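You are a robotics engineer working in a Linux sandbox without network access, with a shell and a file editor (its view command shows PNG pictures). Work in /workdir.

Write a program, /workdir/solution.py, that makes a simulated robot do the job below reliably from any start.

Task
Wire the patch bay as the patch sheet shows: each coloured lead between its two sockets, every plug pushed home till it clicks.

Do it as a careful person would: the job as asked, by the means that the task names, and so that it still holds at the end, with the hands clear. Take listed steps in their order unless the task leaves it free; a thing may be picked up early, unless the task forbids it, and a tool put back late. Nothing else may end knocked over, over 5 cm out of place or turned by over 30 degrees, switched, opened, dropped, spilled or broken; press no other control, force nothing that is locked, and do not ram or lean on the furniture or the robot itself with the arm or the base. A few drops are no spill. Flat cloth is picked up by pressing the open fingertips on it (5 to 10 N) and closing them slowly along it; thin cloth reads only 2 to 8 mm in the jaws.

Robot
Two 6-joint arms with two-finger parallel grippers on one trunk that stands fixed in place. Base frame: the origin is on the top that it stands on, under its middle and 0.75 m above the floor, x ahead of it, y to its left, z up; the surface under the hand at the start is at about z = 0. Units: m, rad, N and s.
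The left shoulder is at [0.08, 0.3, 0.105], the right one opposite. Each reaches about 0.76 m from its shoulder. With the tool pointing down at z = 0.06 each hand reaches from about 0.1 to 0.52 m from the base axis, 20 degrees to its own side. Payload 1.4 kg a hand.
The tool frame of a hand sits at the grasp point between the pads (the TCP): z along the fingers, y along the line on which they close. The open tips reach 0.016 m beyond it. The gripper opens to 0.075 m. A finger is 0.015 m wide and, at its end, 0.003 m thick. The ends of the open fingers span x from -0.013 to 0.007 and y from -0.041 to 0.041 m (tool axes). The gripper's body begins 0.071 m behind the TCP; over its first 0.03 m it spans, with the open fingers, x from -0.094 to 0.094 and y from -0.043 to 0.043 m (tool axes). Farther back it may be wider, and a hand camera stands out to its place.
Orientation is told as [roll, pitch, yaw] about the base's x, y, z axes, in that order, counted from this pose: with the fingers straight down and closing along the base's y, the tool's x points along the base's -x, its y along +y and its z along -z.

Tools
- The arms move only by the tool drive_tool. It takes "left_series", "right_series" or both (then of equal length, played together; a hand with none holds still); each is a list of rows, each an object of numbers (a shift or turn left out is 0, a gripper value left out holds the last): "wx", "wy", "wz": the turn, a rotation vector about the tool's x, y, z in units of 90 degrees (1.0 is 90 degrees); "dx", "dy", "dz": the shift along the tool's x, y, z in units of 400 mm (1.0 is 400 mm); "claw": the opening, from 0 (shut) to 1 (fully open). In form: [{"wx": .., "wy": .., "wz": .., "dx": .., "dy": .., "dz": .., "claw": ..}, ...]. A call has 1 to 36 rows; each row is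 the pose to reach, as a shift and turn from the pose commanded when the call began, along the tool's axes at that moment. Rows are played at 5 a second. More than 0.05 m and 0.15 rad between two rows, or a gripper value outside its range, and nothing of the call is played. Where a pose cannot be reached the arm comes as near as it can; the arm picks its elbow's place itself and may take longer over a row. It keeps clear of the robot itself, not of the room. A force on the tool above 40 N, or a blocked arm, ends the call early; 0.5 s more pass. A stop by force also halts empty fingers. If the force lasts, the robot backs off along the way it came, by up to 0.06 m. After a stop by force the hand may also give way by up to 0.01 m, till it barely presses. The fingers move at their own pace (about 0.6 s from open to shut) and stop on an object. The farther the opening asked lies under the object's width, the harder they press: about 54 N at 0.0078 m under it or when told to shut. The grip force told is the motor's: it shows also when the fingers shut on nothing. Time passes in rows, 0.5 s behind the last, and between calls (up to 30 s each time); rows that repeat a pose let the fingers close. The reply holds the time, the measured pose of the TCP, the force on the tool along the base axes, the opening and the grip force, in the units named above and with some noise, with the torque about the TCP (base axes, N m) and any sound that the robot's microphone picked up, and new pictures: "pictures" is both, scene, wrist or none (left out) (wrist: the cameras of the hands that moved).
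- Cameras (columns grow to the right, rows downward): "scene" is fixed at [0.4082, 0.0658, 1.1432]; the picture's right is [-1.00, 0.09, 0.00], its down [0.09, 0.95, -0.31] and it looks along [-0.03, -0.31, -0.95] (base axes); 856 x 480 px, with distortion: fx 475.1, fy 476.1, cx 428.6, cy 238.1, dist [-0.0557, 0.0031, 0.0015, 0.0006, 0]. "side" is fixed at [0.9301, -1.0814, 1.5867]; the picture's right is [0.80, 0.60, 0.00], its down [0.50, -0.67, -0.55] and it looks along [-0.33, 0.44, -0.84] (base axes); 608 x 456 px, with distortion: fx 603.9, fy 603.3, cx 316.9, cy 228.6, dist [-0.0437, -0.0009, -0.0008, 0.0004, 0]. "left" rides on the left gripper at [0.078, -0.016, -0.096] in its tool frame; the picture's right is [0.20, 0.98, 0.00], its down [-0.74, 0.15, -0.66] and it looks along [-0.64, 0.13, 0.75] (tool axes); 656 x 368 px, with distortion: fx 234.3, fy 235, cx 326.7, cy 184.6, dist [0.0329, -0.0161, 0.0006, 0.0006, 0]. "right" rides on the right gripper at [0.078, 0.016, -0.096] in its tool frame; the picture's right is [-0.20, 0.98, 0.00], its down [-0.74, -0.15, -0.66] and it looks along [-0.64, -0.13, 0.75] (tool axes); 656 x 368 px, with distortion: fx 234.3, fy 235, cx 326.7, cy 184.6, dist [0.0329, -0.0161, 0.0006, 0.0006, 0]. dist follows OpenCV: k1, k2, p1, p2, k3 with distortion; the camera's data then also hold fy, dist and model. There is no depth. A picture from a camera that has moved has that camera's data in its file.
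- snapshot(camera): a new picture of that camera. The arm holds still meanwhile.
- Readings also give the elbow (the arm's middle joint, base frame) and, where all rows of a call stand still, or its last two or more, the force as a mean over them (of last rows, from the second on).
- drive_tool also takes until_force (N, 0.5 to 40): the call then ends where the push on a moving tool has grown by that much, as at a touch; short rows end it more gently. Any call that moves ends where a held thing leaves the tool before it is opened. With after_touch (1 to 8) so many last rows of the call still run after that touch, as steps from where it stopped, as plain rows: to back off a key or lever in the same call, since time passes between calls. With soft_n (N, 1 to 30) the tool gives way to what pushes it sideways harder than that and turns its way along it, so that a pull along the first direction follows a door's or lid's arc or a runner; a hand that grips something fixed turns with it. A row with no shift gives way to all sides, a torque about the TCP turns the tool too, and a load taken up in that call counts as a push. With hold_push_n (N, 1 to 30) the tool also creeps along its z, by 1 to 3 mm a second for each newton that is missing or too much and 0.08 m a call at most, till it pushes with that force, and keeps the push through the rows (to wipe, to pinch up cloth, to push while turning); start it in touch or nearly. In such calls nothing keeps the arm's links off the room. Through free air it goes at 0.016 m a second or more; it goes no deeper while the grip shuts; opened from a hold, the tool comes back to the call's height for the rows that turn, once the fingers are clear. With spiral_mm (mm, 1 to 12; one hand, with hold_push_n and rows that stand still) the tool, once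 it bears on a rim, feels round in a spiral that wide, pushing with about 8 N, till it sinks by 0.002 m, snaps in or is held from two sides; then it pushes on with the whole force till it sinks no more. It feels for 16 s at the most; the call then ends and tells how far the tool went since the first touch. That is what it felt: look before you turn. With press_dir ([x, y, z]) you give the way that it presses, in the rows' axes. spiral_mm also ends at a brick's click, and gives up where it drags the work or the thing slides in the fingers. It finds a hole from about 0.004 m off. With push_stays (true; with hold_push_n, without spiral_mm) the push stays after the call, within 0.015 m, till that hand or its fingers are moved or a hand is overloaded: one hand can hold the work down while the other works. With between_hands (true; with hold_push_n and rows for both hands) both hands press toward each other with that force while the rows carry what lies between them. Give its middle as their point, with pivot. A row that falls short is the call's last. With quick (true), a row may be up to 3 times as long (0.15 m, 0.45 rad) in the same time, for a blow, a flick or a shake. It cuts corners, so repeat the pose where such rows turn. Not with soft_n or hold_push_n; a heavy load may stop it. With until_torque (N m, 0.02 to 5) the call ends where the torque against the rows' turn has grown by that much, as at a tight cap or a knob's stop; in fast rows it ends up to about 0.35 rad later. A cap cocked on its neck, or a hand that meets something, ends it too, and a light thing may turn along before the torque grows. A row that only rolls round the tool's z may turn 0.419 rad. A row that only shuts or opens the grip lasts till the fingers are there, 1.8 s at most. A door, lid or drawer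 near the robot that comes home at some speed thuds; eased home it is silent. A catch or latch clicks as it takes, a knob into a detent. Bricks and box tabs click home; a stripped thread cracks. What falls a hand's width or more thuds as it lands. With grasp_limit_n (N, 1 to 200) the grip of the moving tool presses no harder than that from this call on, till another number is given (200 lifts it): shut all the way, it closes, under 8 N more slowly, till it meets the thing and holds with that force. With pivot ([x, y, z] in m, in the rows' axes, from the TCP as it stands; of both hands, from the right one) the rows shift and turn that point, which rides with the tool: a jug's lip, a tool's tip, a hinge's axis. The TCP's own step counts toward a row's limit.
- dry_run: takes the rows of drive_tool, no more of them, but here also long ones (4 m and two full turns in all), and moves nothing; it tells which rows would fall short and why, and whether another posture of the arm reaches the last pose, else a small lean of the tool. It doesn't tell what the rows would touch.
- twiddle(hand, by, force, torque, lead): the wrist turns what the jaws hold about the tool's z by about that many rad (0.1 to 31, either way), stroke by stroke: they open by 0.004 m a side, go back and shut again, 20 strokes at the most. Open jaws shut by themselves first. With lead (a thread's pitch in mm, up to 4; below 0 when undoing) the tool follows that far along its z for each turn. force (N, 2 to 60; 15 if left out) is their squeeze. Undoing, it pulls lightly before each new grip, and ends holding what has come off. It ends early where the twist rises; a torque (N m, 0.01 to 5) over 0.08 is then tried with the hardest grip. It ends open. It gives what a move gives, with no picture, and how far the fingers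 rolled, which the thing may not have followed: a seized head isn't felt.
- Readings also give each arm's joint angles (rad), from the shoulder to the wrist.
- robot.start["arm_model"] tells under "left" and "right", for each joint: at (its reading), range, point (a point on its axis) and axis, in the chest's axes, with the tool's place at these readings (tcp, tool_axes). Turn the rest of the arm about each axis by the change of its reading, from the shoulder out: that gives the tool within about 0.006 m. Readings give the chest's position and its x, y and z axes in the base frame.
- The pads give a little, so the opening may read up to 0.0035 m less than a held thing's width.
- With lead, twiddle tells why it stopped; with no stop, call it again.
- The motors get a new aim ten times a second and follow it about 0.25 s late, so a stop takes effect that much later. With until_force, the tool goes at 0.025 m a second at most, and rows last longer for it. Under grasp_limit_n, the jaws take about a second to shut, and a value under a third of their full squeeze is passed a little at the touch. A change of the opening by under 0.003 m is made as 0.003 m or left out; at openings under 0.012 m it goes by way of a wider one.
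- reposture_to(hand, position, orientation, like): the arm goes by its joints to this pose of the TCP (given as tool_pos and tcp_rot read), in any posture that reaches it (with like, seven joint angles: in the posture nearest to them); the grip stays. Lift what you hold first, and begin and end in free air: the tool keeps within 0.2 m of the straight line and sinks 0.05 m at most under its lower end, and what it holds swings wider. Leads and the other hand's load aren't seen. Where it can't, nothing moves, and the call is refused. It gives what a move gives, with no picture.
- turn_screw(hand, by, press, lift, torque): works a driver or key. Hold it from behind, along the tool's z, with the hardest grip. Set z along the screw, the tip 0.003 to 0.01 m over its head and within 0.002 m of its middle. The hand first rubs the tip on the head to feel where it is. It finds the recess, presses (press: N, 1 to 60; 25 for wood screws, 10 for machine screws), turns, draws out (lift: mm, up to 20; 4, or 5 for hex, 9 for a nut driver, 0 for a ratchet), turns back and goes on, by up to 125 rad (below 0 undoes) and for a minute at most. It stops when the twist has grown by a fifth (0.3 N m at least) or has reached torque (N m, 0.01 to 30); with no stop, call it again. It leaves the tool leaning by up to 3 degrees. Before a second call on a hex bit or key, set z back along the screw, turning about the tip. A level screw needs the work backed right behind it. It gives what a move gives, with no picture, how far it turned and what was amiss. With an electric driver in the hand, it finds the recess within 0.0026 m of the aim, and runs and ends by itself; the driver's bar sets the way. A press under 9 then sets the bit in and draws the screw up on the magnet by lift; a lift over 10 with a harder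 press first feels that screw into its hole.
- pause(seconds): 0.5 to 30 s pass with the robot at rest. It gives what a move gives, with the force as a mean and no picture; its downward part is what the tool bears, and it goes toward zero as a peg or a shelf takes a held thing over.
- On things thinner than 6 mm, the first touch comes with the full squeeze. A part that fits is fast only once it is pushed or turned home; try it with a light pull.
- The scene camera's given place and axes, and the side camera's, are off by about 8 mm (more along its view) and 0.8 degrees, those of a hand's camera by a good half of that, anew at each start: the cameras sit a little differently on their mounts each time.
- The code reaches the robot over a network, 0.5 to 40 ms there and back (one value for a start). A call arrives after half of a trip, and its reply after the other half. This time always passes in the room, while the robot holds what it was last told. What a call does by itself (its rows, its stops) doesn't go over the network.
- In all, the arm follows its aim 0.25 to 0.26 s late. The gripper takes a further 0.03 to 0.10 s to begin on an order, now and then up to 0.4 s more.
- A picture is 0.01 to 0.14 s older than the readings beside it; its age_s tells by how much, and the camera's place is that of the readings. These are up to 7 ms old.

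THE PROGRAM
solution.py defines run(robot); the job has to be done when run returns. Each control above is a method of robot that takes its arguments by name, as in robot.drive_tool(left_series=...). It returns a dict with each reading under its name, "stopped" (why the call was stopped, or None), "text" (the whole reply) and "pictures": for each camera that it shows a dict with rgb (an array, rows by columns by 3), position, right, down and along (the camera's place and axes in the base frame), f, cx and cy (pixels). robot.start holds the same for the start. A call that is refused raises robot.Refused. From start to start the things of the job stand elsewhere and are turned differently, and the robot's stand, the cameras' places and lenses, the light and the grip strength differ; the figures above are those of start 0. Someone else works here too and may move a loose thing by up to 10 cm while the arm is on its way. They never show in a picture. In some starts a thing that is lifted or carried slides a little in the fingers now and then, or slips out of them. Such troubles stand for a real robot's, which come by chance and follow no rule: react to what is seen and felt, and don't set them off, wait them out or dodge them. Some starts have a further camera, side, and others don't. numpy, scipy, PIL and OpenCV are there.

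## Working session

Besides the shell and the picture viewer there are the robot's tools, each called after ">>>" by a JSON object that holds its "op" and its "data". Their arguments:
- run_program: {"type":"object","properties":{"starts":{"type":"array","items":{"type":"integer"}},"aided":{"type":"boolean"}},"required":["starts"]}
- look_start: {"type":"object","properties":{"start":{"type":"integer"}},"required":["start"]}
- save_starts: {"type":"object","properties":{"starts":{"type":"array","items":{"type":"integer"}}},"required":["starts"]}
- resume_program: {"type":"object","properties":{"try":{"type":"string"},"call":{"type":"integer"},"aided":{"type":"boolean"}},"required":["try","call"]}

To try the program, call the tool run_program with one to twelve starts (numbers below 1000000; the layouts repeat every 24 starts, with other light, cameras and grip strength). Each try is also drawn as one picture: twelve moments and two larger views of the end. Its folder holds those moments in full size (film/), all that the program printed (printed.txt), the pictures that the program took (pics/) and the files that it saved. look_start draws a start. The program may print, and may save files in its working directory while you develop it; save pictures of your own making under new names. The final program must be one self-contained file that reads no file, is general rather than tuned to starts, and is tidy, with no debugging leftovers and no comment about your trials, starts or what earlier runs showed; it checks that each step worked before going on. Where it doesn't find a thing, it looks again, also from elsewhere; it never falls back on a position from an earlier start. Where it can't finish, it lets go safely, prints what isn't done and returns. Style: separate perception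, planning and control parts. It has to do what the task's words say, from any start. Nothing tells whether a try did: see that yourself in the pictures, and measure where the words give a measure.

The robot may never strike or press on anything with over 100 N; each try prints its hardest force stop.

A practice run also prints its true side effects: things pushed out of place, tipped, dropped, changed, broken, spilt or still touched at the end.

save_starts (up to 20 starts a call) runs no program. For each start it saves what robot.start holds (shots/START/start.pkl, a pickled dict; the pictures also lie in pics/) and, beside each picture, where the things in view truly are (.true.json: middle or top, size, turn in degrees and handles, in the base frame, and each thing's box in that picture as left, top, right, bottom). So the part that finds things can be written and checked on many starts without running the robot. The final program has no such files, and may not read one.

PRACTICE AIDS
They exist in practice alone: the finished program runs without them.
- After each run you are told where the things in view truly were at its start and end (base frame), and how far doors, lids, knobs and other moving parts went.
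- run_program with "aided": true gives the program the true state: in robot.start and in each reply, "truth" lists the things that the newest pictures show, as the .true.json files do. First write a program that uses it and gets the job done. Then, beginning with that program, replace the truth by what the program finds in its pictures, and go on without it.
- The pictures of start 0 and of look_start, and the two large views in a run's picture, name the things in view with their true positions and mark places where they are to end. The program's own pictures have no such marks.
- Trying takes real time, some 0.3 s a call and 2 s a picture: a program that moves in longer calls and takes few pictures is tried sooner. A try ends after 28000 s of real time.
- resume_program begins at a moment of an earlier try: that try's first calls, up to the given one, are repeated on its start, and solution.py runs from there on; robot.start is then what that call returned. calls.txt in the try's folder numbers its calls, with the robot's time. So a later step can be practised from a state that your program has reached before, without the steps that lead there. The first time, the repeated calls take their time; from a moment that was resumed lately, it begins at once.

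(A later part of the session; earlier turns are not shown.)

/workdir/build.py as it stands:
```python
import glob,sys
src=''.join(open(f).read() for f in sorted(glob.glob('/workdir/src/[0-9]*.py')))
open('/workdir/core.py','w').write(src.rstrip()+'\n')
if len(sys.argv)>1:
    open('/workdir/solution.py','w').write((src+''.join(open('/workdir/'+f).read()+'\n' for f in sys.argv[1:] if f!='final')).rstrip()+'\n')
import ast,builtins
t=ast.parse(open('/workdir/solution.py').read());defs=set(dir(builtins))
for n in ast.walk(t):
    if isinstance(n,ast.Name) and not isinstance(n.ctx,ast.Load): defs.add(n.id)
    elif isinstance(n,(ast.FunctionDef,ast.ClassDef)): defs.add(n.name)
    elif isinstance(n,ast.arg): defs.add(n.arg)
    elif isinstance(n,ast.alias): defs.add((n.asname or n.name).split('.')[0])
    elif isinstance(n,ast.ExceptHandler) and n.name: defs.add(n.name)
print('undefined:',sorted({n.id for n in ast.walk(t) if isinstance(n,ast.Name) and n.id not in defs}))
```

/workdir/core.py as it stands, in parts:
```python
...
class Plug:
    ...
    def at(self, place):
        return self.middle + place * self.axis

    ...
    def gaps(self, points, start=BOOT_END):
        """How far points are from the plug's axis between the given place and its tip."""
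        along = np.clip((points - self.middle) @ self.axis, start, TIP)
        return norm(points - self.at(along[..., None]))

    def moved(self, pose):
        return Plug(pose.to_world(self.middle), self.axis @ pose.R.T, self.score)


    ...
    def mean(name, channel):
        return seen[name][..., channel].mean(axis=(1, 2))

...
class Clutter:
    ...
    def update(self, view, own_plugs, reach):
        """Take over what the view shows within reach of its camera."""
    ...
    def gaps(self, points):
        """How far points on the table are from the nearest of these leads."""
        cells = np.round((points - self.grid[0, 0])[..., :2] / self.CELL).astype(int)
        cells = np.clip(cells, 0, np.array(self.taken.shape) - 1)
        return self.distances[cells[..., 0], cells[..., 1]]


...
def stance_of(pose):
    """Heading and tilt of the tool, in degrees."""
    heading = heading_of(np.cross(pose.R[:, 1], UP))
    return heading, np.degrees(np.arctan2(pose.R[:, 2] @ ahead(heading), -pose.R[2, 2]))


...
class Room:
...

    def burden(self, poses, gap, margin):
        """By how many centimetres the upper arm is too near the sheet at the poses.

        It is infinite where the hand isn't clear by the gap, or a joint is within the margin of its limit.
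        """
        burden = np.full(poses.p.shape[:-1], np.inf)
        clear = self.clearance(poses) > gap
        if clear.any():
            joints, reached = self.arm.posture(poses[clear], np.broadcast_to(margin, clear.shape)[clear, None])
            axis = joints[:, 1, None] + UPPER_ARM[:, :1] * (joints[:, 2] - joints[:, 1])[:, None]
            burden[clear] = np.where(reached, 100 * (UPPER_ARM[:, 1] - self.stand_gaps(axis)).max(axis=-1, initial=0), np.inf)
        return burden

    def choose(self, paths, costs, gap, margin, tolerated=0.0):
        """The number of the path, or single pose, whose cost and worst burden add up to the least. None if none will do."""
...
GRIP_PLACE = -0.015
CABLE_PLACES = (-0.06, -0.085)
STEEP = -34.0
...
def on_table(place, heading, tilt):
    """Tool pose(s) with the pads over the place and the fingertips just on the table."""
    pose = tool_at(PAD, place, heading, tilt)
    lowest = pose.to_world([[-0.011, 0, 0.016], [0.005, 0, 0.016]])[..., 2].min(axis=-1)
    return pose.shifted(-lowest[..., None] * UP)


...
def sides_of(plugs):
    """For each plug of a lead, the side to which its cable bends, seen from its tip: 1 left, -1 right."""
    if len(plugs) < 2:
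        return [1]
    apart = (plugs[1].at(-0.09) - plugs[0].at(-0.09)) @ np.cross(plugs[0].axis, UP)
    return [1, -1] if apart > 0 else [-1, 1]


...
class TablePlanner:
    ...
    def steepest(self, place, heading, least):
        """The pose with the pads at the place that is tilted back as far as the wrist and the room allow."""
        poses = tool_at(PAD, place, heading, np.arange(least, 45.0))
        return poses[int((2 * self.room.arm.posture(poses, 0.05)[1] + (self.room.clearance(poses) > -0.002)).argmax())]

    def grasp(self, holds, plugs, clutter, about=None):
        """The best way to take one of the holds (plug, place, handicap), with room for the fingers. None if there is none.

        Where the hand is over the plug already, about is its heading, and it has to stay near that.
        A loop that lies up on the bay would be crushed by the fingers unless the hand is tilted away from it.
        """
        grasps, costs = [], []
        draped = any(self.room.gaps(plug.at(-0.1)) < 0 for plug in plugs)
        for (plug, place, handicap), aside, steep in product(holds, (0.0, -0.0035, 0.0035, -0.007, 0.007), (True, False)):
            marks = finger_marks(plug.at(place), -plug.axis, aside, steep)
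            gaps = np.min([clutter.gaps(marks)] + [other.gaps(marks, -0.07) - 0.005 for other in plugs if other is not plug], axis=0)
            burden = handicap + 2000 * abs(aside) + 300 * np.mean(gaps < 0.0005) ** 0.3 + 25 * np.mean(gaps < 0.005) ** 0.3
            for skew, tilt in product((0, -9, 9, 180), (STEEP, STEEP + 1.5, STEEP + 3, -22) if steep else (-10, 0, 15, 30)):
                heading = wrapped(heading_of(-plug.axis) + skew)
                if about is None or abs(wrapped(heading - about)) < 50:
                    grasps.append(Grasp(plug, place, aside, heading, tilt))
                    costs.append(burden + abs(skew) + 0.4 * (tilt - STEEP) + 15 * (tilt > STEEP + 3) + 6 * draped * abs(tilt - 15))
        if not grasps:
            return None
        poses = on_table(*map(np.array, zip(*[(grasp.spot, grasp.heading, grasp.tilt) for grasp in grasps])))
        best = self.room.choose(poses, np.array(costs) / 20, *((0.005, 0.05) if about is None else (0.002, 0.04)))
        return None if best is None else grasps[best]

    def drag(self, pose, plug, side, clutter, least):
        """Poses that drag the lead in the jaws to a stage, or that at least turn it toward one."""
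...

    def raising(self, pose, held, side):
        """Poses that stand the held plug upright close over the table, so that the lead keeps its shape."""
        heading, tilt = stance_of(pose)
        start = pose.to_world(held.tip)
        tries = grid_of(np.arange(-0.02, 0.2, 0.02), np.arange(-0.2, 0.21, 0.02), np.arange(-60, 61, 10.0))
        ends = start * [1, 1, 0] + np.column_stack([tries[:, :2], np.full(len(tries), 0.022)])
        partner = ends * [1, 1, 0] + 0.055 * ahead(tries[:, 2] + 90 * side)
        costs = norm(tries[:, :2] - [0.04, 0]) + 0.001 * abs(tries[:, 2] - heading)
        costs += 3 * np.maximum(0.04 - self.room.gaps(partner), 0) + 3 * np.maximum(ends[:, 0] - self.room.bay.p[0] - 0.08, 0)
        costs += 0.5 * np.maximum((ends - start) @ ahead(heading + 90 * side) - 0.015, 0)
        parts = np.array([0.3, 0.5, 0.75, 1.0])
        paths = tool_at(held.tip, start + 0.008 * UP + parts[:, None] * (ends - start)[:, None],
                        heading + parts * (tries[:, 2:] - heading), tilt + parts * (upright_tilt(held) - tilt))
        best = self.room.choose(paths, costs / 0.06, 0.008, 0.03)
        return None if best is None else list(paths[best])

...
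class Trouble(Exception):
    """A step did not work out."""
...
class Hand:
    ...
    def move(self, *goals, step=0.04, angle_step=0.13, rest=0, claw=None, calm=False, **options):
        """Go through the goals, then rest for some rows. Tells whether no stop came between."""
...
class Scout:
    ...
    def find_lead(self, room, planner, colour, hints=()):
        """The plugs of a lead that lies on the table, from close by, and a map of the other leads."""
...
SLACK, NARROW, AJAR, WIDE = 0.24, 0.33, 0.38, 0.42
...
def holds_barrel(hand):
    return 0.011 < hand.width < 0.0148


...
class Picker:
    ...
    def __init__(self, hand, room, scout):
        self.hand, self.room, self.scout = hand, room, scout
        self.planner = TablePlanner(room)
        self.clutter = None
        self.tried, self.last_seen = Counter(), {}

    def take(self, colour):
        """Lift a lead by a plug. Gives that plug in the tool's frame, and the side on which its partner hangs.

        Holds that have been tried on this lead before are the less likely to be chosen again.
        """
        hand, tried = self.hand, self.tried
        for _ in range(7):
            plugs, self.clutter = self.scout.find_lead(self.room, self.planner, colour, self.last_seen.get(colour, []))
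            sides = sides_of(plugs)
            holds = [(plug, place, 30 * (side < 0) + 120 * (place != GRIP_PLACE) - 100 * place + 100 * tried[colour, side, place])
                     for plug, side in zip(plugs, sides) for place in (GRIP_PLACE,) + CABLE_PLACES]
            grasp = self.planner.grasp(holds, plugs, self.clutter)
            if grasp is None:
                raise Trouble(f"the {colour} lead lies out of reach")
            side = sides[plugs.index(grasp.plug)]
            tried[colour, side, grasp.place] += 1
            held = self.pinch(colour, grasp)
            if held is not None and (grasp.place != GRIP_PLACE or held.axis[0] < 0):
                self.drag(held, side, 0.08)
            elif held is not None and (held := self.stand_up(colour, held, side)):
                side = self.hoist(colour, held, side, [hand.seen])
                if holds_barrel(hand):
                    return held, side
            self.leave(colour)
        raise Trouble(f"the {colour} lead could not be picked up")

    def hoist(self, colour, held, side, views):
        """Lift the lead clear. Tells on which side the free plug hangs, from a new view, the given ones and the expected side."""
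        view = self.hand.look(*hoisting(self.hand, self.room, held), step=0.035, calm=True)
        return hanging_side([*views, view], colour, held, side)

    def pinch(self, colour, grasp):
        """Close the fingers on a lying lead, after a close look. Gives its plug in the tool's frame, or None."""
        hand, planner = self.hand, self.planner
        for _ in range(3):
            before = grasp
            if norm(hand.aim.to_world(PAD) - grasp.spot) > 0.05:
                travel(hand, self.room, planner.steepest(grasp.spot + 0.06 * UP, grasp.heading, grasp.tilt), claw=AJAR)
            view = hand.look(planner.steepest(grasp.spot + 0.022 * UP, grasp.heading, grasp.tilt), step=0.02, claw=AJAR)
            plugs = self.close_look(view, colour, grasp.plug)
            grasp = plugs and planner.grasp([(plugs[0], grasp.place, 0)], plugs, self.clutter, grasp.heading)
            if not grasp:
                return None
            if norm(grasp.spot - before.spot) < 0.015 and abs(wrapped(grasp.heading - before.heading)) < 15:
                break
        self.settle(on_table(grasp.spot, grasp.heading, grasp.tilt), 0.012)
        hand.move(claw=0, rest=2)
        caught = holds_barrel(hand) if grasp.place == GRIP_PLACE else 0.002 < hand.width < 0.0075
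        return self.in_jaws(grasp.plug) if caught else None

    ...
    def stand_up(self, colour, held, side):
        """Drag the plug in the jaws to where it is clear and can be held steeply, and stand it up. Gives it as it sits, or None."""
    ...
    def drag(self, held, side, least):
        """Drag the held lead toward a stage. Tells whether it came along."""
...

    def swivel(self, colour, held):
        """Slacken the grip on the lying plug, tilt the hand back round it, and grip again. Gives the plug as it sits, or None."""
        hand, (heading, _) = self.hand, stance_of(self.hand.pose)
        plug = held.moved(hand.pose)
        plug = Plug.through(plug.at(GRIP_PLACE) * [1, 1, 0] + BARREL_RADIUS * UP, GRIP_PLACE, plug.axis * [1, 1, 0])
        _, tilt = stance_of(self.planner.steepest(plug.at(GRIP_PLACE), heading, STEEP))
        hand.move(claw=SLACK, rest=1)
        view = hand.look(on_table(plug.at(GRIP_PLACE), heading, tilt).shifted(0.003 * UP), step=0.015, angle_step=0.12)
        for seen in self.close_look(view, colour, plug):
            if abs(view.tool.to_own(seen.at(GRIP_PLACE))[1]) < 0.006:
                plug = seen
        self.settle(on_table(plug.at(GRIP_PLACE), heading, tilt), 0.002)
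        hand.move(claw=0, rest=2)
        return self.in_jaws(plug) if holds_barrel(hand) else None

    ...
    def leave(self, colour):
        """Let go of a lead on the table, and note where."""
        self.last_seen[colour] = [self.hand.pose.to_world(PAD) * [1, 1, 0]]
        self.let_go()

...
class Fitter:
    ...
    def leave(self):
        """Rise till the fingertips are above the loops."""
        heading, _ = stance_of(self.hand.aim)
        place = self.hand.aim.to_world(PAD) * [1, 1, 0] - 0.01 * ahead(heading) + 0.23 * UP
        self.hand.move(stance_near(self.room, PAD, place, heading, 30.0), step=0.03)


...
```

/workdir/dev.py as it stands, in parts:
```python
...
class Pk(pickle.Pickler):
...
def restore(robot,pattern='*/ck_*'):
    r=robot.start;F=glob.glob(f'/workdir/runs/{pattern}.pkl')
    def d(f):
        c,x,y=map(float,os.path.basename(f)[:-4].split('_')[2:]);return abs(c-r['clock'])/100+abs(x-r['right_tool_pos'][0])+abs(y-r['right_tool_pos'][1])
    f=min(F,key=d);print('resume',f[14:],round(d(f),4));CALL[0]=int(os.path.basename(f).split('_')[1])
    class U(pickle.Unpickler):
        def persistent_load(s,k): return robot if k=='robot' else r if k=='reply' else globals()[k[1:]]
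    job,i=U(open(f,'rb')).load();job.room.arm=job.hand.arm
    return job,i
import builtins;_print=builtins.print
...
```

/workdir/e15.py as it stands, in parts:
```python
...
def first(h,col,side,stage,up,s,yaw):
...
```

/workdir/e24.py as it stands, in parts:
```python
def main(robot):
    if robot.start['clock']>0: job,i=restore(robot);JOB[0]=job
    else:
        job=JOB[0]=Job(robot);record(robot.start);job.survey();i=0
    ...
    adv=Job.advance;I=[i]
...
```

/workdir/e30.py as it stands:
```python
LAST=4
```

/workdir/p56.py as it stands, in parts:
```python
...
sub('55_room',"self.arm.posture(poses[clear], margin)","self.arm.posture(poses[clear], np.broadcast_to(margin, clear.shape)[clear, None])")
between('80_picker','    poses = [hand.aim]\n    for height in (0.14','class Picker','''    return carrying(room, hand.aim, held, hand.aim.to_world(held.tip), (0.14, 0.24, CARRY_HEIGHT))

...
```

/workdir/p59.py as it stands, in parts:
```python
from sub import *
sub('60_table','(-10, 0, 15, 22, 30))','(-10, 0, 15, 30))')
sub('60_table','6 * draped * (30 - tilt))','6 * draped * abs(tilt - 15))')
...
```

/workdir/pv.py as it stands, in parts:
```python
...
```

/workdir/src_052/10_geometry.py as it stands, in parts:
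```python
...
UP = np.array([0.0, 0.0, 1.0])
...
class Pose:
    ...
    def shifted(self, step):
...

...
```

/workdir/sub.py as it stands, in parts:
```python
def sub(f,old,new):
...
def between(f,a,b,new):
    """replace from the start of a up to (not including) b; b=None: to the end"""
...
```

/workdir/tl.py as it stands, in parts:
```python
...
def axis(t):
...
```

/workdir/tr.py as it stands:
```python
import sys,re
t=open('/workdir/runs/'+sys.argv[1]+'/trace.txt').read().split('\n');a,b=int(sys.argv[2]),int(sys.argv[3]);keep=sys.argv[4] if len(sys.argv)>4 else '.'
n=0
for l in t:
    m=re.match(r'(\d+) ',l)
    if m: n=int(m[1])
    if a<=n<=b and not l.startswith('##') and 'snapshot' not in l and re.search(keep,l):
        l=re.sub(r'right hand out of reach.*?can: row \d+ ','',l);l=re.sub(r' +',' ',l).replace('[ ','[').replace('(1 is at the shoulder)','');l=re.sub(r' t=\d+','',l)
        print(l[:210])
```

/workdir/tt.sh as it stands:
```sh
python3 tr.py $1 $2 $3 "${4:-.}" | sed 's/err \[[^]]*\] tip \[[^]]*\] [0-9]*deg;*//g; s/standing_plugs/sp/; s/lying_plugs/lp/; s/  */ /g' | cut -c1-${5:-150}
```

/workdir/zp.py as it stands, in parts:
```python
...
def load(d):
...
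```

View /workdir/v/a.png

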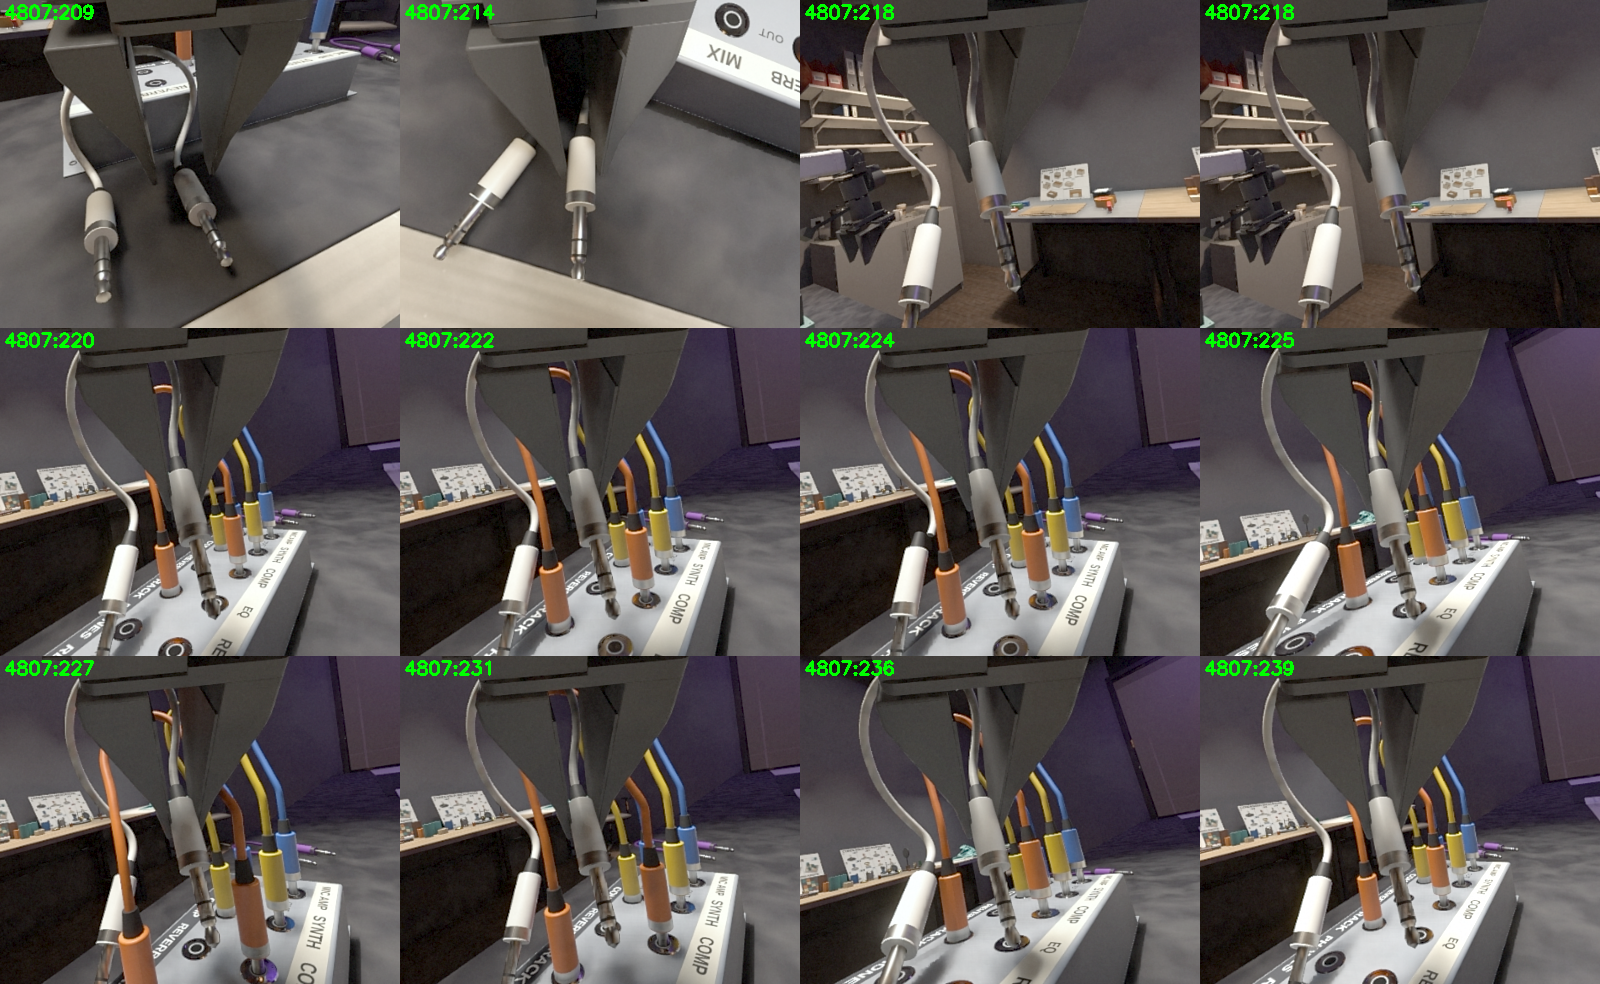

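```bash
cd /workdir && cat > p60.py <<'EOF'
from sub import *
sub('60_table','def grasp(self, holds, plugs, clutter, about=None):','def grasp(self, holds, plugs, clutter, raised, about=None):')
sub('60_table','''        Where the hand is over the plug already, about is its heading, and it has to stay near that.
        A loop that lies up on the bay would be crushed by the fingers unless the hand is tilted away from it.
        """
        grasps, costs = [], []
        draped = any(self.room.gaps(plug.at(-0.1)) < 0 for plug in plugs)
''','''        A raised loop would be crushed by the fingers unless the hand is tilted away from it.
        Where the hand is over the plug already, about is its heading, and it has to stay near that.
        """
        grasps, costs = [], []
''')
sub('60_table','6 * draped * abs(tilt - 15))','6 * raised * (30 - tilt))')
sub('60_table','''        best = self.room.choose(poses, np.array(costs) / 20, *((0.005, 0.05) if about is None else (0.002, 0.04)))
''','''        gap, margin = (0.005, 0.05) if about is None else (0.002, 0.04)
        best = self.room.choose(poses, np.array(costs) / 20, gap + 0.01 * raised, margin)
''')
sub('60_table','''    def raising(self''','''    def flattening(self, plug, heading, tilt):
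        """Poses in which the nearly shut fingertips pin a lying plug and, tilting back, lay its raised loop flat."""
        place = plug.at(-0.005) * [1, 1, 0] + 0.016 * UP
        _, steep = stance_of(self.steepest(place, heading, STEEP - 2))
        return [on_table(place, heading, slant).shifted(height * UP) for slant, height in ((tilt, 0.024), (tilt, 0.01), (steep, 0.008))]

    def raising(self''')
sub('80_picker','''        self.tried, self.last_seen = Counter(), {}
''','''        self.tried, self.last_seen, self.kinked = Counter(), {}, defaultdict(set)
''')
between('80_picker','''        Holds that have been tried''','''        raise Trouble(f"the {colour} lead could not''','''        Holds that have been tried on this lead before are the less likely to be chosen again.
        A lead whose loop lies up on the bay is kinked behind both plugs, and has to be flattened first.
        """
        hand, tried, kinked = self.hand, self.tried, self.kinked[colour]
        for _ in range(8):
            plugs, self.clutter = self.scout.find_lead(self.room, self.planner, colour, self.last_seen.get(colour, []))
            sides = sides_of(plugs)
            if self.room.gaps(np.mean([plug.at(-0.1) for plug in plugs], axis=0)) < 0:
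                kinked.update(sides)
            holds = [(plug, place, 30 * (side < 0) + 120 * (place != GRIP_PLACE) - 100 * place + 100 * tried[colour, side, place]
                      - 200 * (side in kinked)) for plug, side in zip(plugs, sides) for place in (GRIP_PLACE,) + CABLE_PLACES]
            grasp = self.planner.grasp(holds, plugs, self.clutter, bool(kinked))
            if grasp is None:
                raise Trouble(f"the {colour} lead lies out of reach")
            side = sides[plugs.index(grasp.plug)]
            tried[colour, side, grasp.place] += 1
            held = self.pinch(colour, grasp)
            if held is not None and (grasp.place != GRIP_PLACE or held.axis[0] < 0):
                self.drag(held, side, 0.08)
            elif held is not None and kinked:
                self.flatten(held, side)
                kinked.remove(side if side in kinked else -side)
            elif held is not None and (held := self.stand_up(colour, held, side)):
                side = self.hoist(colour, held, side, [hand.seen])
                if holds_barrel(hand):
                    return held, side
            self.leave(colour)
''')
sub('80_picker','plugs, self.clutter, grasp.heading)','plugs, self.clutter, bool(self.kinked[colour]), grasp.heading)')
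sub('80_picker','''    def swivel(self''','''    def flatten(self, held, side):
        """Drag the plug in the jaws to a stage, and press the kink out of the cable behind it."""
        hand = self.hand
        if self.drag(held, side, 0.0):
            above, pinning, tilted = self.planner.flattening(held.moved(hand.pose), *stance_of(hand.pose))
            hand.move(claw=SLACK, rest=1)
            hand.move(above)
            hand.move(claw=0.1, rest=1)
            hand.move(pinning, tilted, step=0.008, angle_step=0.12, rest=1)
            hand.move(tilted.shifted(0.015 * UP))

    def swivel(self''')
EOF
python3 p60.py; head -20 src/10_geometry.py; cat sub.py
```

```text
"""Wire the patch bay as the patch sheet shows.

Parts: geometry, perception (bay, sheet, plugs), arm model, planning, control, the job.
Units are metres and radians unless a name says otherwise.
"""
import re
from collections import Counter, namedtuple
from itertools import cycle, product

import cv2
import numpy as np
from scipy.optimize import least_squares
from scipy.spatial.transform import Rotation

# =============================================================================
# Geometry
# =============================================================================

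UP = np.array([0.0, 0.0, 1.0])
FINGERS_DOWN = np.diag([-1.0, 1.0, -1.0])
def sub(f,old,new):
    f='/workdir/src/'+f.removesuffix('.py')+'.py' if f[0].isdigit() else f
    s=open(f).read();assert s.count(old)==1,(f,s.count(old),old[:60]);open(f,'w').write(s.replace(old,new))
def between(f,a,b,new):
    """replace from the start of a up to (not including) b; b=None: to the end"""
    f='/workdir/src/'+f.removesuffix('.py')+'.py' if f[0].isdigit() else f
    s=open(f).read();assert s.count(a)==1,(f,s.count(a),a);i=s.index(a);j=len(s) if b is None else s.index(b,i+1);open(f,'w').write(s[:i]+new+s[j:])
```

```bash
cd /workdir && python3 - <<'EOF'
from sub import *
sub('10_geometry','Counter, namedtuple','Counter, defaultdict, namedtuple')
sub('dev.py',"job,i=U(open(f,'rb')).load();job.room.arm=job.hand.arm","job,i=U(open(f,'rb')).load();job.room.arm=job.hand.arm\n    if not hasattr(job.picker,'kinked'): job.picker.kinked=defaultdict(set)")
EOF
python3 build.py dev.py e24.py e30.py
```

```text
undefined: []
```

>>> {"op": "resume_program", "data": {"try": "053_start4807", "call": 203, "aided": true}}

```text
start 4807: the program ran to its end; ended at 533 s after 98 calls; force stops 0; side effects: none; picture: runs/056_start4807/film.png
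truly, at the start (base frame, m): purple patch lead middle [0.394, -0.646, 0.004]; purple jack plug middle [0.294, -0.627, 0.007], turned 66.0 degrees; purple jack plug middle [0.314, -0.583, 0.007], turned 66.0 degrees; yellow patch lead middle [0.297, -0.539, 0.004]; yellow jack plug middle [0.198, -0.512, 0.007], turned 60.0 degrees; yellow jack plug middle [0.222, -0.471, 0.007], turned 60.0 degrees; white patch lead middle [0.231, -0.197, 0.049]; white jack plug middle [0.171, -0.209, 0.007], turned 83.0 degrees; white jack plug middle [0.177, -0.162, 0.007], turned 83.0 degrees; blue patch lead middle [0.311, 0.051, 0.004]; blue jack plug middle [0.231, -0.013, 0.007], turned 115.0 degrees; blue jack plug middle [0.211, 0.031, 0.007], turned 115.0 degrees; orange patch lead middle [0.381, 0.134, 0.004]; orange jack plug middle [0.28, 0.146, 0.007], turned 70.0 degrees; orange jack plug middle [0.297, 0.191, 0.007], turned 70.0 degrees; valve holder middle [0.2, 0.48, 0.012], turned 90.0 degrees
truly, at the end (base frame, m): purple patch lead middle [0.394, -0.646, 0.004]; purple jack plug middle [0.294, -0.627, 0.007], turned 66.0 degrees; purple jack plug middle [0.314, -0.583, 0.007], turned 66.0 degrees; yellow patch lead middle [0.303, -0.357, 0.156]; yellow jack plug middle [0.271, -0.355, 0.065], turned 43.0 degrees; yellow jack plug middle [0.309, -0.354, 0.054], turned 23.0 degrees; white patch lead middle [0.254, -0.151, 0.03]; white jack plug middle [0.199, -0.106, 0.007], turned 18.0 degrees; white jack plug middle [0.241, -0.076, 0.007], turned -14.0 degrees; blue patch lead middle [0.306, -0.403, 0.155]; blue jack plug middle [0.271, -0.398, 0.066], turned 47.0 degrees; blue jack plug middle [0.309, -0.397, 0.054], turned 34.0 degrees; orange patch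 lead middle [0.304, -0.294, 0.155]; orange jack plug middle [0.271, -0.312, 0.064], turned 50.0 degrees; orange jack plug middle [0.309, -0.269, 0.054], turned 21.0 degrees; burnt valve middle [0.2, 0.48, 0.044], turned 90.0 degrees
resume 053_start4807/ck_0203_347.1_0.2592_-0.2235.pkl 0.0
212 drag row 10 (row 10: the arm would meet the robot's body; short by 0.006 m  ; 228 drag row 12 (row 12: the arm would meet the robot's body; short by 0.002 m  ; 259 pinch row 2 (row 2: the arm would meet the robot's body; short by 0.004 m an ; 297 Setback: the white lead could not be picked up ; bwh 527 ; left ['yellow', 'orange', 'purple', 'blue', 'white']
cpu 12
```

```bash
cd /workdir && sh tt.sh 056_start4807 207 262 'grasp|T:|drag|flatten|leant' 150; python3 pv.py 056_start4807:209,222,224,238,240,244,248,252,258,266,276,290
```

```text
 lp white [173 -164 7]/90 1.00 [165 -211 7]/90 0.90 T:[166 -208 7]/90 [174 -163 7]/90
 grasp G([180 -213 7] -0.015 0.0 -19/30)
 lp white [165 -210 7]/90 0.83 [178 -212 7]/90 0.67 T:[166 -208 7]/90 [174 -163 7]/90
 grasp G([180 -213 7] -0.015 0.0 -19/30)
212 flatten.drag p=[169 -162 16] 13/31/-0 e=[2 1 -1] w=12.5 (row 10: the arm would meet the robot's body; short by 0.006 m and 0.07 rad)
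 < drag True
213 take.flatten p=[169 -162 16] 13/31/0 e=[2 1 -1] w=18.4 
214 take.flatten p=[162 -164 28] 13/31/0 e=[2 -0 -4] w=18.4 
215 take.flatten p=[161 -164 29] 13/31/0 e=[2 0 -4] w=6.7 
216 take.flatten p=[157 -164 26] 13/-25/0 e=[-2 -0 12] w=6.7 
217 take.flatten p=[159 -165 28] 13/-25/0 e=[-1 -0 -1] w=6.7 
 lp white [158 -188 7]/90 0.80 [199 -220 7]/90 0.63 T:[159 -181 7]/90 [172 -153 7]/90
 lp white [171 -214 7]/90 0.88 [175 -165 7]/90 0.85 T:[159 -181 7]/90 [172 -153 7]/90
 lp white [170 -155 7]/90 0.98 [158 -183 7]/90 0.95 T:[159 -181 7]/90 [172 -153 7]/90
 grasp G([173 -181 7] -0.015 0.0 1/30)
 lp white [194 -158 7]/90 0.67 [198 -183 7]/90 0.66 T:[159 -181 7]/90 [172 -153 7]/90
 grasp G([187 -157 7] -0.015 0.0 -10/30)
 lp white [173 -156 7]/90 0.95 [208 -150 7]/90 0.66 T:[159 -181 7]/90 [172 -153 7]/90
 grasp G([187 -158 7] -0.015 0.0 -9/30)
228 flatten.drag p=[183 -141 15] 22/31/-0 e=[1 0 -2] w=12.6 (row 12: the arm would meet the robot's body; short by 0.002 m and 0.07 rad)
 < drag True
229 take.flatten p=[183 -141 16] 22/31/0 e=[1 0 -2] w=17.6 
230 take.flatten p=[175 -146 29] 21/32/0 e=[3 -1 -4] w=17.6 
231 take.flatten p=[175 -145 29] 21/32/0 e=[3 0 -3] w=7.0 
232 take.flatten p=[173 -144 14] 20/-35/-0 e=[0 1 -2] w=7.0 
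233 take.flatten p=[174 -145 27] 20/-35/-0 e=[1 0 -4] w=7.0 
 lp white [164 -166 7]/90 0.94 [155 -185 7]/90 0.91 T:[158 -180 7]/90 [165 -162 7]/90
 lp white [163 -164 7]/90 1.09 [157 -183 7]/90 0.98 T:[158 -180 7]/90 [165 -162 7]/90
 grasp G([172 -189 7] -0.015 -0.007 -6/30)
 lp white [188 -206 7]/90 0.66 [204 -153 7]/90 0.59 T:[158 -180 7]/90 [165 -162 7]/90
 lp white [164 -166 7]/90 0.83 [191 -169 7]/90 0.76 T:[158 -180 7]/90 [165 -162 7]/90
 lp white [171 -214 7]/90 0.88 [175 -165 7]/90 0.85 T:[158 -180 7]/90 [165 -162 7]/90
 lp white [163 -163 7]/90 1.09 [156 -182 7]/90 0.95 T:[158 -180 7]/90 [165 -162 7]/90
 grasp G([179 -158 7] -0.015 0.007 -7/30)
 lp white [159 -184 7]/90 0.89 [204 -197 7]/90 0.61 T:[158 -180 7]/90 [165 -162 7]/90
 grasp G([174 -183 7] -0.015 0.0 2/30)
 lp white [200 -192 7]/90 0.68 [195 -191 7]/90 0.63 T:[158 -180 7]/90 [165 -162 7]/90
 grasp None
250 leave.let_go p=[174 -183 66] 1/30/-0 e=[0 -0 -4] w=29.0 the right upper arm leant on something, up to 5 N
 lp white [164 -166 7]/90 0.79 [192 -169 7]/90 0.75 T:[158 -180 7]/90 [165 -162 7]/90
 lp white [171 -214 7]/90 0.88 [175 -165 7]/90 0.85 T:[158 -180 7]/90 [165 -162 7]/90
252 take.find_lead p=[194 -174 99] 13/1/0 e=[-1 0 0] w=74.6 the right upper arm leant on something, up to 5 N
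 lp white [157 -183 7]/90 1.00 [163 -163 7]/90 0.96 T:[158 -180 7]/90 [165 -162 7]/90
 grasp G([172 -189 7] -0.015 -0.007 -6/30)
 lp white [198 -183 7]/90 0.72 [169 -197 7]/90 0.61 T:[158 -180 7]/90 [165 -162 7]/90
 grasp G([184 -199 7] -0.015 0.0 -8/30)
 lp white [158 -182 7]/90 0.98 [219 -174 7]/90 0.68 T:[158 -180 7]/90 [165 -162 7]/90
 grasp G([173 -181 7] -0.015 0.0 3/30)
 lp white [158 -182 7]/90 0.96 T:[158 -180 7]/90 [165 -162 7]/90
 grasp G([173 -181 7] -0.015 0.0 3/30)
262 leave.let_go p=[167 -188 66] 1/30/0 e=[-2 -0 -4] w=29.0 the right upper arm leant on something, up to 5 N
```

View /workdir/v/a.png

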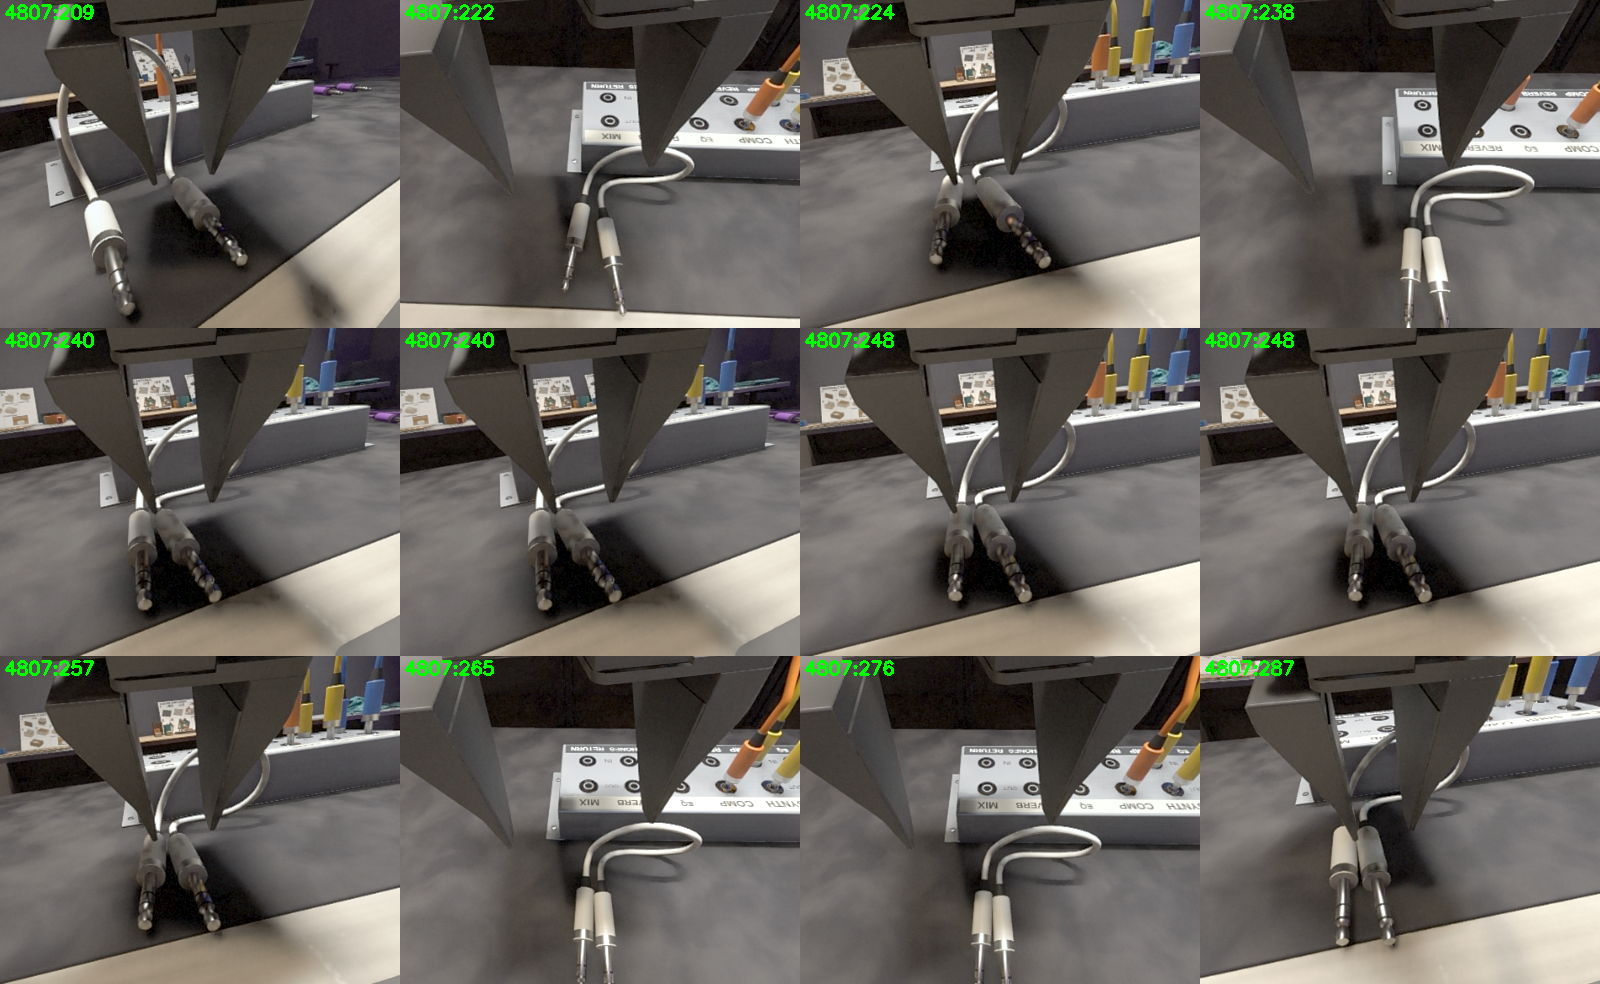

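```bash
cd /workdir && grep -h "would meet the robot" runs/0[345]*/trace.txt | grep -v "^##" | sed -E 's/t=[0-9]+ //; s/e=\[.*w=/w=/; s/\(row.*short/short/' | awk '{k=$2; c[k]++; if (c[k]<=5) print}' | cut -c1-130 | head -50
```

```text
719 unplug.take_upright p=[291 -407 123] -41/61/6 w=31.8 right hand out of reach, approached as far as the arm can: row 2 short by
722 take_upright.back_off p=[287 -412 119] -41/61/4 w=31.7 right hand out of reach, approached as far as the arm can: row 1 short 
723 unplug.take_upright p=[287 -412 119] -41/61/4 w=31.7 right hand out of reach, approached as far as the arm can: row 1 short by
728 take_upright.back_off p=[276 -417 89] -44/58/5 w=30.9 right hand out of reach, approached as far as the arm can: row 2 short b
730 let_go.back_off p=[275 -416 88] -44/58/5 w=31.0 right hand out of reach, approached as far as the arm can: row 1 short by 0.00
731 let_go.leave p=[276 -416 86] -44/58/4 w=31.0 right hand out of reach, approached as far as the arm can: row 1 short by 0.028 m
733 shift.come_behind p=[276 -416 86] -44/58/4 w=31.0 right hand out of reach, approached as far as the arm can: row 1 short by 0.
734 unplug.take_upright p=[276 -416 86] -44/58/4 w=31.0 right hand out of reach, approached as far as the arm can: row 1 short by 
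735 unplug.take_upright p=[275 -415 85] -43/57/4 w=30.9 right hand out of reach, approached as far as the arm can: row 1 short by 
335 seat.push_in p=[271 -272 76] -18/53/1 w=12.5 right hand out of reach, approached as far as the arm can: row 7 short by 0.004 m
179 take.hoist p=[159 -126 126] 46/55/-1 w=12.5 right hand out of reach, approached as far as the arm can: row 7 short by 0.007 m 
351 seat.push_in p=[272 -266 74] -18/59/-1 w=12.6 right hand out of reach, approached as far as the arm can: row 8 short by 0.004 
381 bring.set_in p=[279 -311 156] -8/65/1 w=12.5 right hand out of reach, approached as far as the arm can: row 8 short by 0.01 m 
400 bring.set_in p=[278 -311 154] -12/67/1 w=12.5 right hand out of reach, approached as far as the arm can: row 7 short by 0.007 
358 seat.push_in p=[270 -269 74] -17/51/-0 w=12.8 right hand out of reach, approached as far as the arm can: row 8 short by 0.004 
210 take.pinch p=[181 -211 11] -10/30/0 w=28.8 right hand out of reach, approached as far as the arm can: row 4 short by 0.006 m a
212 stand_up.drag p=[182 -193 14] -1/30/0 w=12.5 right hand out of reach, approached as far as the arm can: row 5 short by 0.006 m
212 flatten.drag p=[169 -162 16] 13/31/-0 w=12.5 right hand out of reach, approached as far as the arm can: row 10 short by 0.006 
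228 flatten.drag p=[183 -141 15] 22/31/-0 w=12.6 right hand out of reach, approached as far as the arm can: row 12 short by 0.002 
259 take.pinch p=[173 -182 12] 1/31/2 w=28.6 right hand out of reach, approached as far as the arm can: row 2 short by 0.004 m and
```

```bash
cd /workdir && cat > p61.py <<'EOF'
from sub import *
sub('60_table','6 * raised * (30 - tilt))','raised * (6 * abs(tilt - 15) - 2000 * abs(plug.middle - self.room.bay.p)[1]))')
sub('60_table','gap + 0.01 * raised, margin)','gap, margin)')
sub('80_picker','- 200 * (side in kinked))','- 300 * (side in kinked))')
sub('80_picker','self.flatten(held, side)\n','self.flatten(held, side, 0.13 if len(kinked) > 1 else 0.0)\n')
sub('80_picker','def flatten(self, held, side):','def flatten(self, held, side, least):')
sub('80_picker','if self.drag(held, side, 0.0):','if self.drag(held, side, least):')
EOF
python3 p61.py; python3 build.py dev.py e24.py e30.py
```

```text
undefined: []
```

>>> {"op": "resume_program", "data": {"try": "053_start4807", "call": 203, "aided": true}}

```text
start 4807: the program ran to its end; ended at 625 s after 119 calls; force stops 0; side effects: none; picture: runs/057_start4807/film.png
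truly, at the start (base frame, m): purple patch lead middle [0.394, -0.646, 0.004]; purple jack plug middle [0.294, -0.627, 0.007], turned 66.0 degrees; purple jack plug middle [0.314, -0.583, 0.007], turned 66.0 degrees; yellow patch lead middle [0.297, -0.539, 0.004]; yellow jack plug middle [0.198, -0.512, 0.007], turned 60.0 degrees; yellow jack plug middle [0.222, -0.471, 0.007], turned 60.0 degrees; white patch lead middle [0.231, -0.197, 0.049]; white jack plug middle [0.171, -0.209, 0.007], turned 83.0 degrees; white jack plug middle [0.177, -0.162, 0.007], turned 83.0 degrees; blue patch lead middle [0.311, 0.051, 0.004]; blue jack plug middle [0.231, -0.013, 0.007], turned 115.0 degrees; blue jack plug middle [0.211, 0.031, 0.007], turned 115.0 degrees; orange patch lead middle [0.381, 0.134, 0.004]; orange jack plug middle [0.28, 0.146, 0.007], turned 70.0 degrees; orange jack plug middle [0.297, 0.191, 0.007], turned 70.0 degrees; valve holder middle [0.2, 0.48, 0.012], turned 90.0 degrees
truly, at the end (base frame, m): purple patch lead middle [0.394, -0.646, 0.004]; purple jack plug middle [0.294, -0.627, 0.007], turned 66.0 degrees; purple jack plug middle [0.314, -0.583, 0.007], turned 66.0 degrees; yellow patch lead middle [0.303, -0.357, 0.156]; yellow jack plug middle [0.271, -0.355, 0.065], turned 43.0 degrees; yellow jack plug middle [0.309, -0.354, 0.054], turned 23.0 degrees; white patch lead middle [0.243, -0.077, 0.027]; white jack plug middle [0.233, -0.13, 0.007], turned 147.0 degrees; white jack plug middle [0.198, -0.114, 0.008], turned 23.0 degrees; blue patch lead middle [0.306, -0.403, 0.155]; blue jack plug middle [0.271, -0.398, 0.066], turned 47.0 degrees; blue jack plug middle [0.309, -0.397, 0.054], turned 34.0 degrees; orange patch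 lead middle [0.304, -0.294, 0.155]; orange jack plug middle [0.271, -0.312, 0.064], turned 50.0 degrees; orange jack plug middle [0.309, -0.269, 0.054], turned 21.0 degrees; burnt valve middle [0.2, 0.48, 0.044], turned 90.0 degrees
resume 053_start4807/ck_0203_347.1_0.2592_-0.2235.pkl 0.0
318 Setback: the white lead would not stand on the bay ; bwh 622 ; left ['yellow', 'orange', 'purple', 'blue', 'white']
cpu 28
```

```bash
cd /workdir && sh tt.sh 057_start4807 207 290 'grasp|T:|drag|flatten|leant|stand_up' 150 | grep -v "171 -214" | head -75; python3 pv.py 057_start4807:209,222,224,238,240,244,248,252,258,266,276,290
```

```text
 lp white [172 -164 7]/90 0.90 [165 -211 7]/90 0.90 T:[166 -208 7]/90 [174 -163 7]/90
 grasp G([187 -165 7] -0.015 0.0 -2/15)
 lp white [197 -165 7]/90 0.74 [212 -163 7]/90 0.52 T:[167 -211 11]/99 [172 -162 13]/103
 lp white [168 -214 7]/90 0.89 [181 -216 7]/90 0.72 T:[166 -209 7]/90 [170 -163 7]/90
 lp white [170 -165 7]/90 1.02 [167 -212 7]/90 0.95 T:[167 -209 9]/94 [171 -163 10]/96
 grasp G([182 -215 7] -0.015 0.0 -9/15)
 lp white [166 -215 7]/90 0.99 T:[167 -211 11]/98 [172 -161 13]/103
 grasp G([181 -216 7] -0.015 0.0 -4/15)
219 flatten.drag p=[163 -139 11] 40/16/-1 e=[0 -1 2] w=12.6 
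 < drag True
220 take.flatten p=[165 -138 11] 40/17/-0 e=[3 -0 2] w=17.8 
221 take.flatten p=[154 -148 27] 40/17/-0 e=[1 -1 -4] w=17.8 
222 take.flatten p=[154 -146 28] 39/17/-0 e=[0 0 -2] w=7.4 
223 take.flatten p=[156 -147 22] 39/-35/-1 e=[3 -0 6] w=7.4 
224 take.flatten p=[157 -146 27] 39/-36/-1 e=[3 1 -4] w=7.4 
 lp white [142 -154 7]/90 0.85 [179 -151 7]/90 0.63 T:[143 -148 7]/90 [125 -75 7]/90
 lp white [142 -150 7]/90 1.07 [122 -76 7]/90 0.85 T:[143 -148 7]/90 [125 -75 7]/90
 grasp G([194 -123 7] -0.085 0.007 -47/15)
 lp white [123 -82 7]/90 0.73 T:[143 -146 12]/101 [125 -75 7]/90
 grasp G([193 -131 7] -0.085 0.0 -35/15)
 lp white [197 -94 7]/90 0.78 [195 -71 7]/90 0.66 T:[161 -156 7]/90 [126 -87 7]/90
 lp white [161 -159 7]/90 0.92 [157 -154 7]/90 0.41 T:[161 -156 7]/90 [126 -87 7]/90
 lp white [125 -88 7]/90 0.93 [98 -64 7]/90 0.63 T:[161 -156 7]/90 [126 -87 7]/90
 grasp G([175 -155 7] -0.015 0.0 15/15)
 lp white [162 -157 7]/90 1.12 T:[161 -156 7]/90 [126 -87 7]/90
 grasp G([176 -154 7] -0.015 0.0 14/15)
245 flatten.drag p=[184 -138 10] 30/17/0 e=[3 1 2] w=12.5 
 < drag True
246 take.flatten p=[184 -139 10] 30/16/-0 e=[4 -0 2] w=17.4 
247 take.flatten p=[177 -143 28] 30/17/-0 e=[2 -0 -2] w=17.4 
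248 take.flatten p=[177 -143 29] 29/17/0 e=[2 0 -2] w=7.0 
249 take.flatten p=[176 -142 21] 30/-35/-0 e=[1 1 6] w=7.0 
250 take.flatten p=[176 -143 27] 30/-36/-0 e=[2 0 -3] w=7.0 
 lp white [181 -153 7]/90 0.78 [157 -46 7]/90 0.54 T:[185 -148 7]/90 [148 -134 7]/90
 lp white [184 -151 7]/90 1.01 [146 -137 7]/90 0.85 T:[185 -148 7]/90 [148 -134 7]/90
 grasp G([195 -141 7] -0.015 0.0 43/-34)
 lp white [148 -136 7]/90 1.19 [166 -157 7]/90 0.96 T:[166 -155 12]/102 [151 -133 7]/89
 grasp G([179 -150 7] -0.015 0.0 26/-34)
 lp white [148 -136 7]/90 1.17 [147 -158 7]/90 1.01 T:[148 -155 12]/102 [151 -135 7]/90
 grasp G([159 -126 7] -0.015 0.0035 31/-34)
 lp white [148 -142 7]/90 1.21 [154 -168 7]/90 0.82 T:[156 -164 12]/102 [150 -140 7]/89
 grasp G([156 -129 7] -0.015 0.0035 45/-34)
262 take.stand_up p=[158 -170 82] -0/56/-8 e=[1 -5 -1] w=12.3 
 held th=59 [19.3 1.4 25.0] 1.01 tip [154.0 -172.4 17.3] lean 4.9 n 0 fix [0.0 0.0 0.0] T:[166 -175 20]/61 [160 -169 55]/5
 < stand_up P([19.3 1.4 25.0] [0.85 0. 0.52] 1.01)
 hanging 1 T:[136 -136 315]/28 [136 -159 360]/6 [55 31 65]
 sp white [297 -251 77]/33 1.28 T:[298 -251 76]/37 [263 -245 109]/14
 sp white [326 -232 76]/33 1.27 T:[326 -232 76]/39 [294 -226 110]/14
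 sp white [325 -232 76]/34 1.24 [323 -229 81]/10 1.07 T:[325 -233 76]/39 [296 -225 110]/14
 sp white [323 -230 75]/29 1.28 [319 -225 81]/11 1.16 T:[324 -232 74]/29 [296 -225 111]/14
 sp white [323 -230 75]/28 1.28 T:[324 -232 74]/29 [296 -225 111]/14
 held th=60 [19.8 0.9 25.2] 1.10 tip [271.2 -263.9 56.2] lean 1.8 n 2 fix [-0.6 2.3 2.5] T:[323 -233 74]/28 [273 -266 93]/3
 sp white [325 -233 73]/27 1.26 [321 -231 79]/21 1.01 T:[323 -233 74]/28 [273 -266 93]/3
 held th=61 [19.2 0.2 25.6] 1.14 tip [272.1 -264.7 54.0] lean 1.2 n 2 fix [-0.5 2.3 2.4] T:[323 -233 74]/28 [274 -266 91]/2
 held th=61 [19.2 0.4 25.8] 1.13 tip [270.8 -270.2 47.2] lean 1.3 n 2 fix [-0.7 2.2 2.1] T:[322 -233 74]/27 [272 -271 85]/2
 seated_plug white [272 -270 64]/1 1.02 T:[322 -233 74]/27 [271 -269 64]/1
 sp white [323 -237 73]/24 1.18 T:[320 -234 74]/25 [271 -268 64]/1
 sp white [319 -233 75]/37 1.12 [327 -244 74]/45 1.00 T:[321 -235 74]/27 [272 -268 65]/1
 sp white [317 -234 75]/19 0.86 [315 -246 76]/37 0.77 T:[319 -236 75]/25 [271 -268 65]/1
 sp white [248 -267 74]/44 0.77 [262 -261 59]/71 0.75 T:[319 -236 75]/25 [271 -268 65]/1
 seated_plug white [270 -270 65]/1 1.07 T:[316 -232 76]/16 [271 -269 65]/1
```

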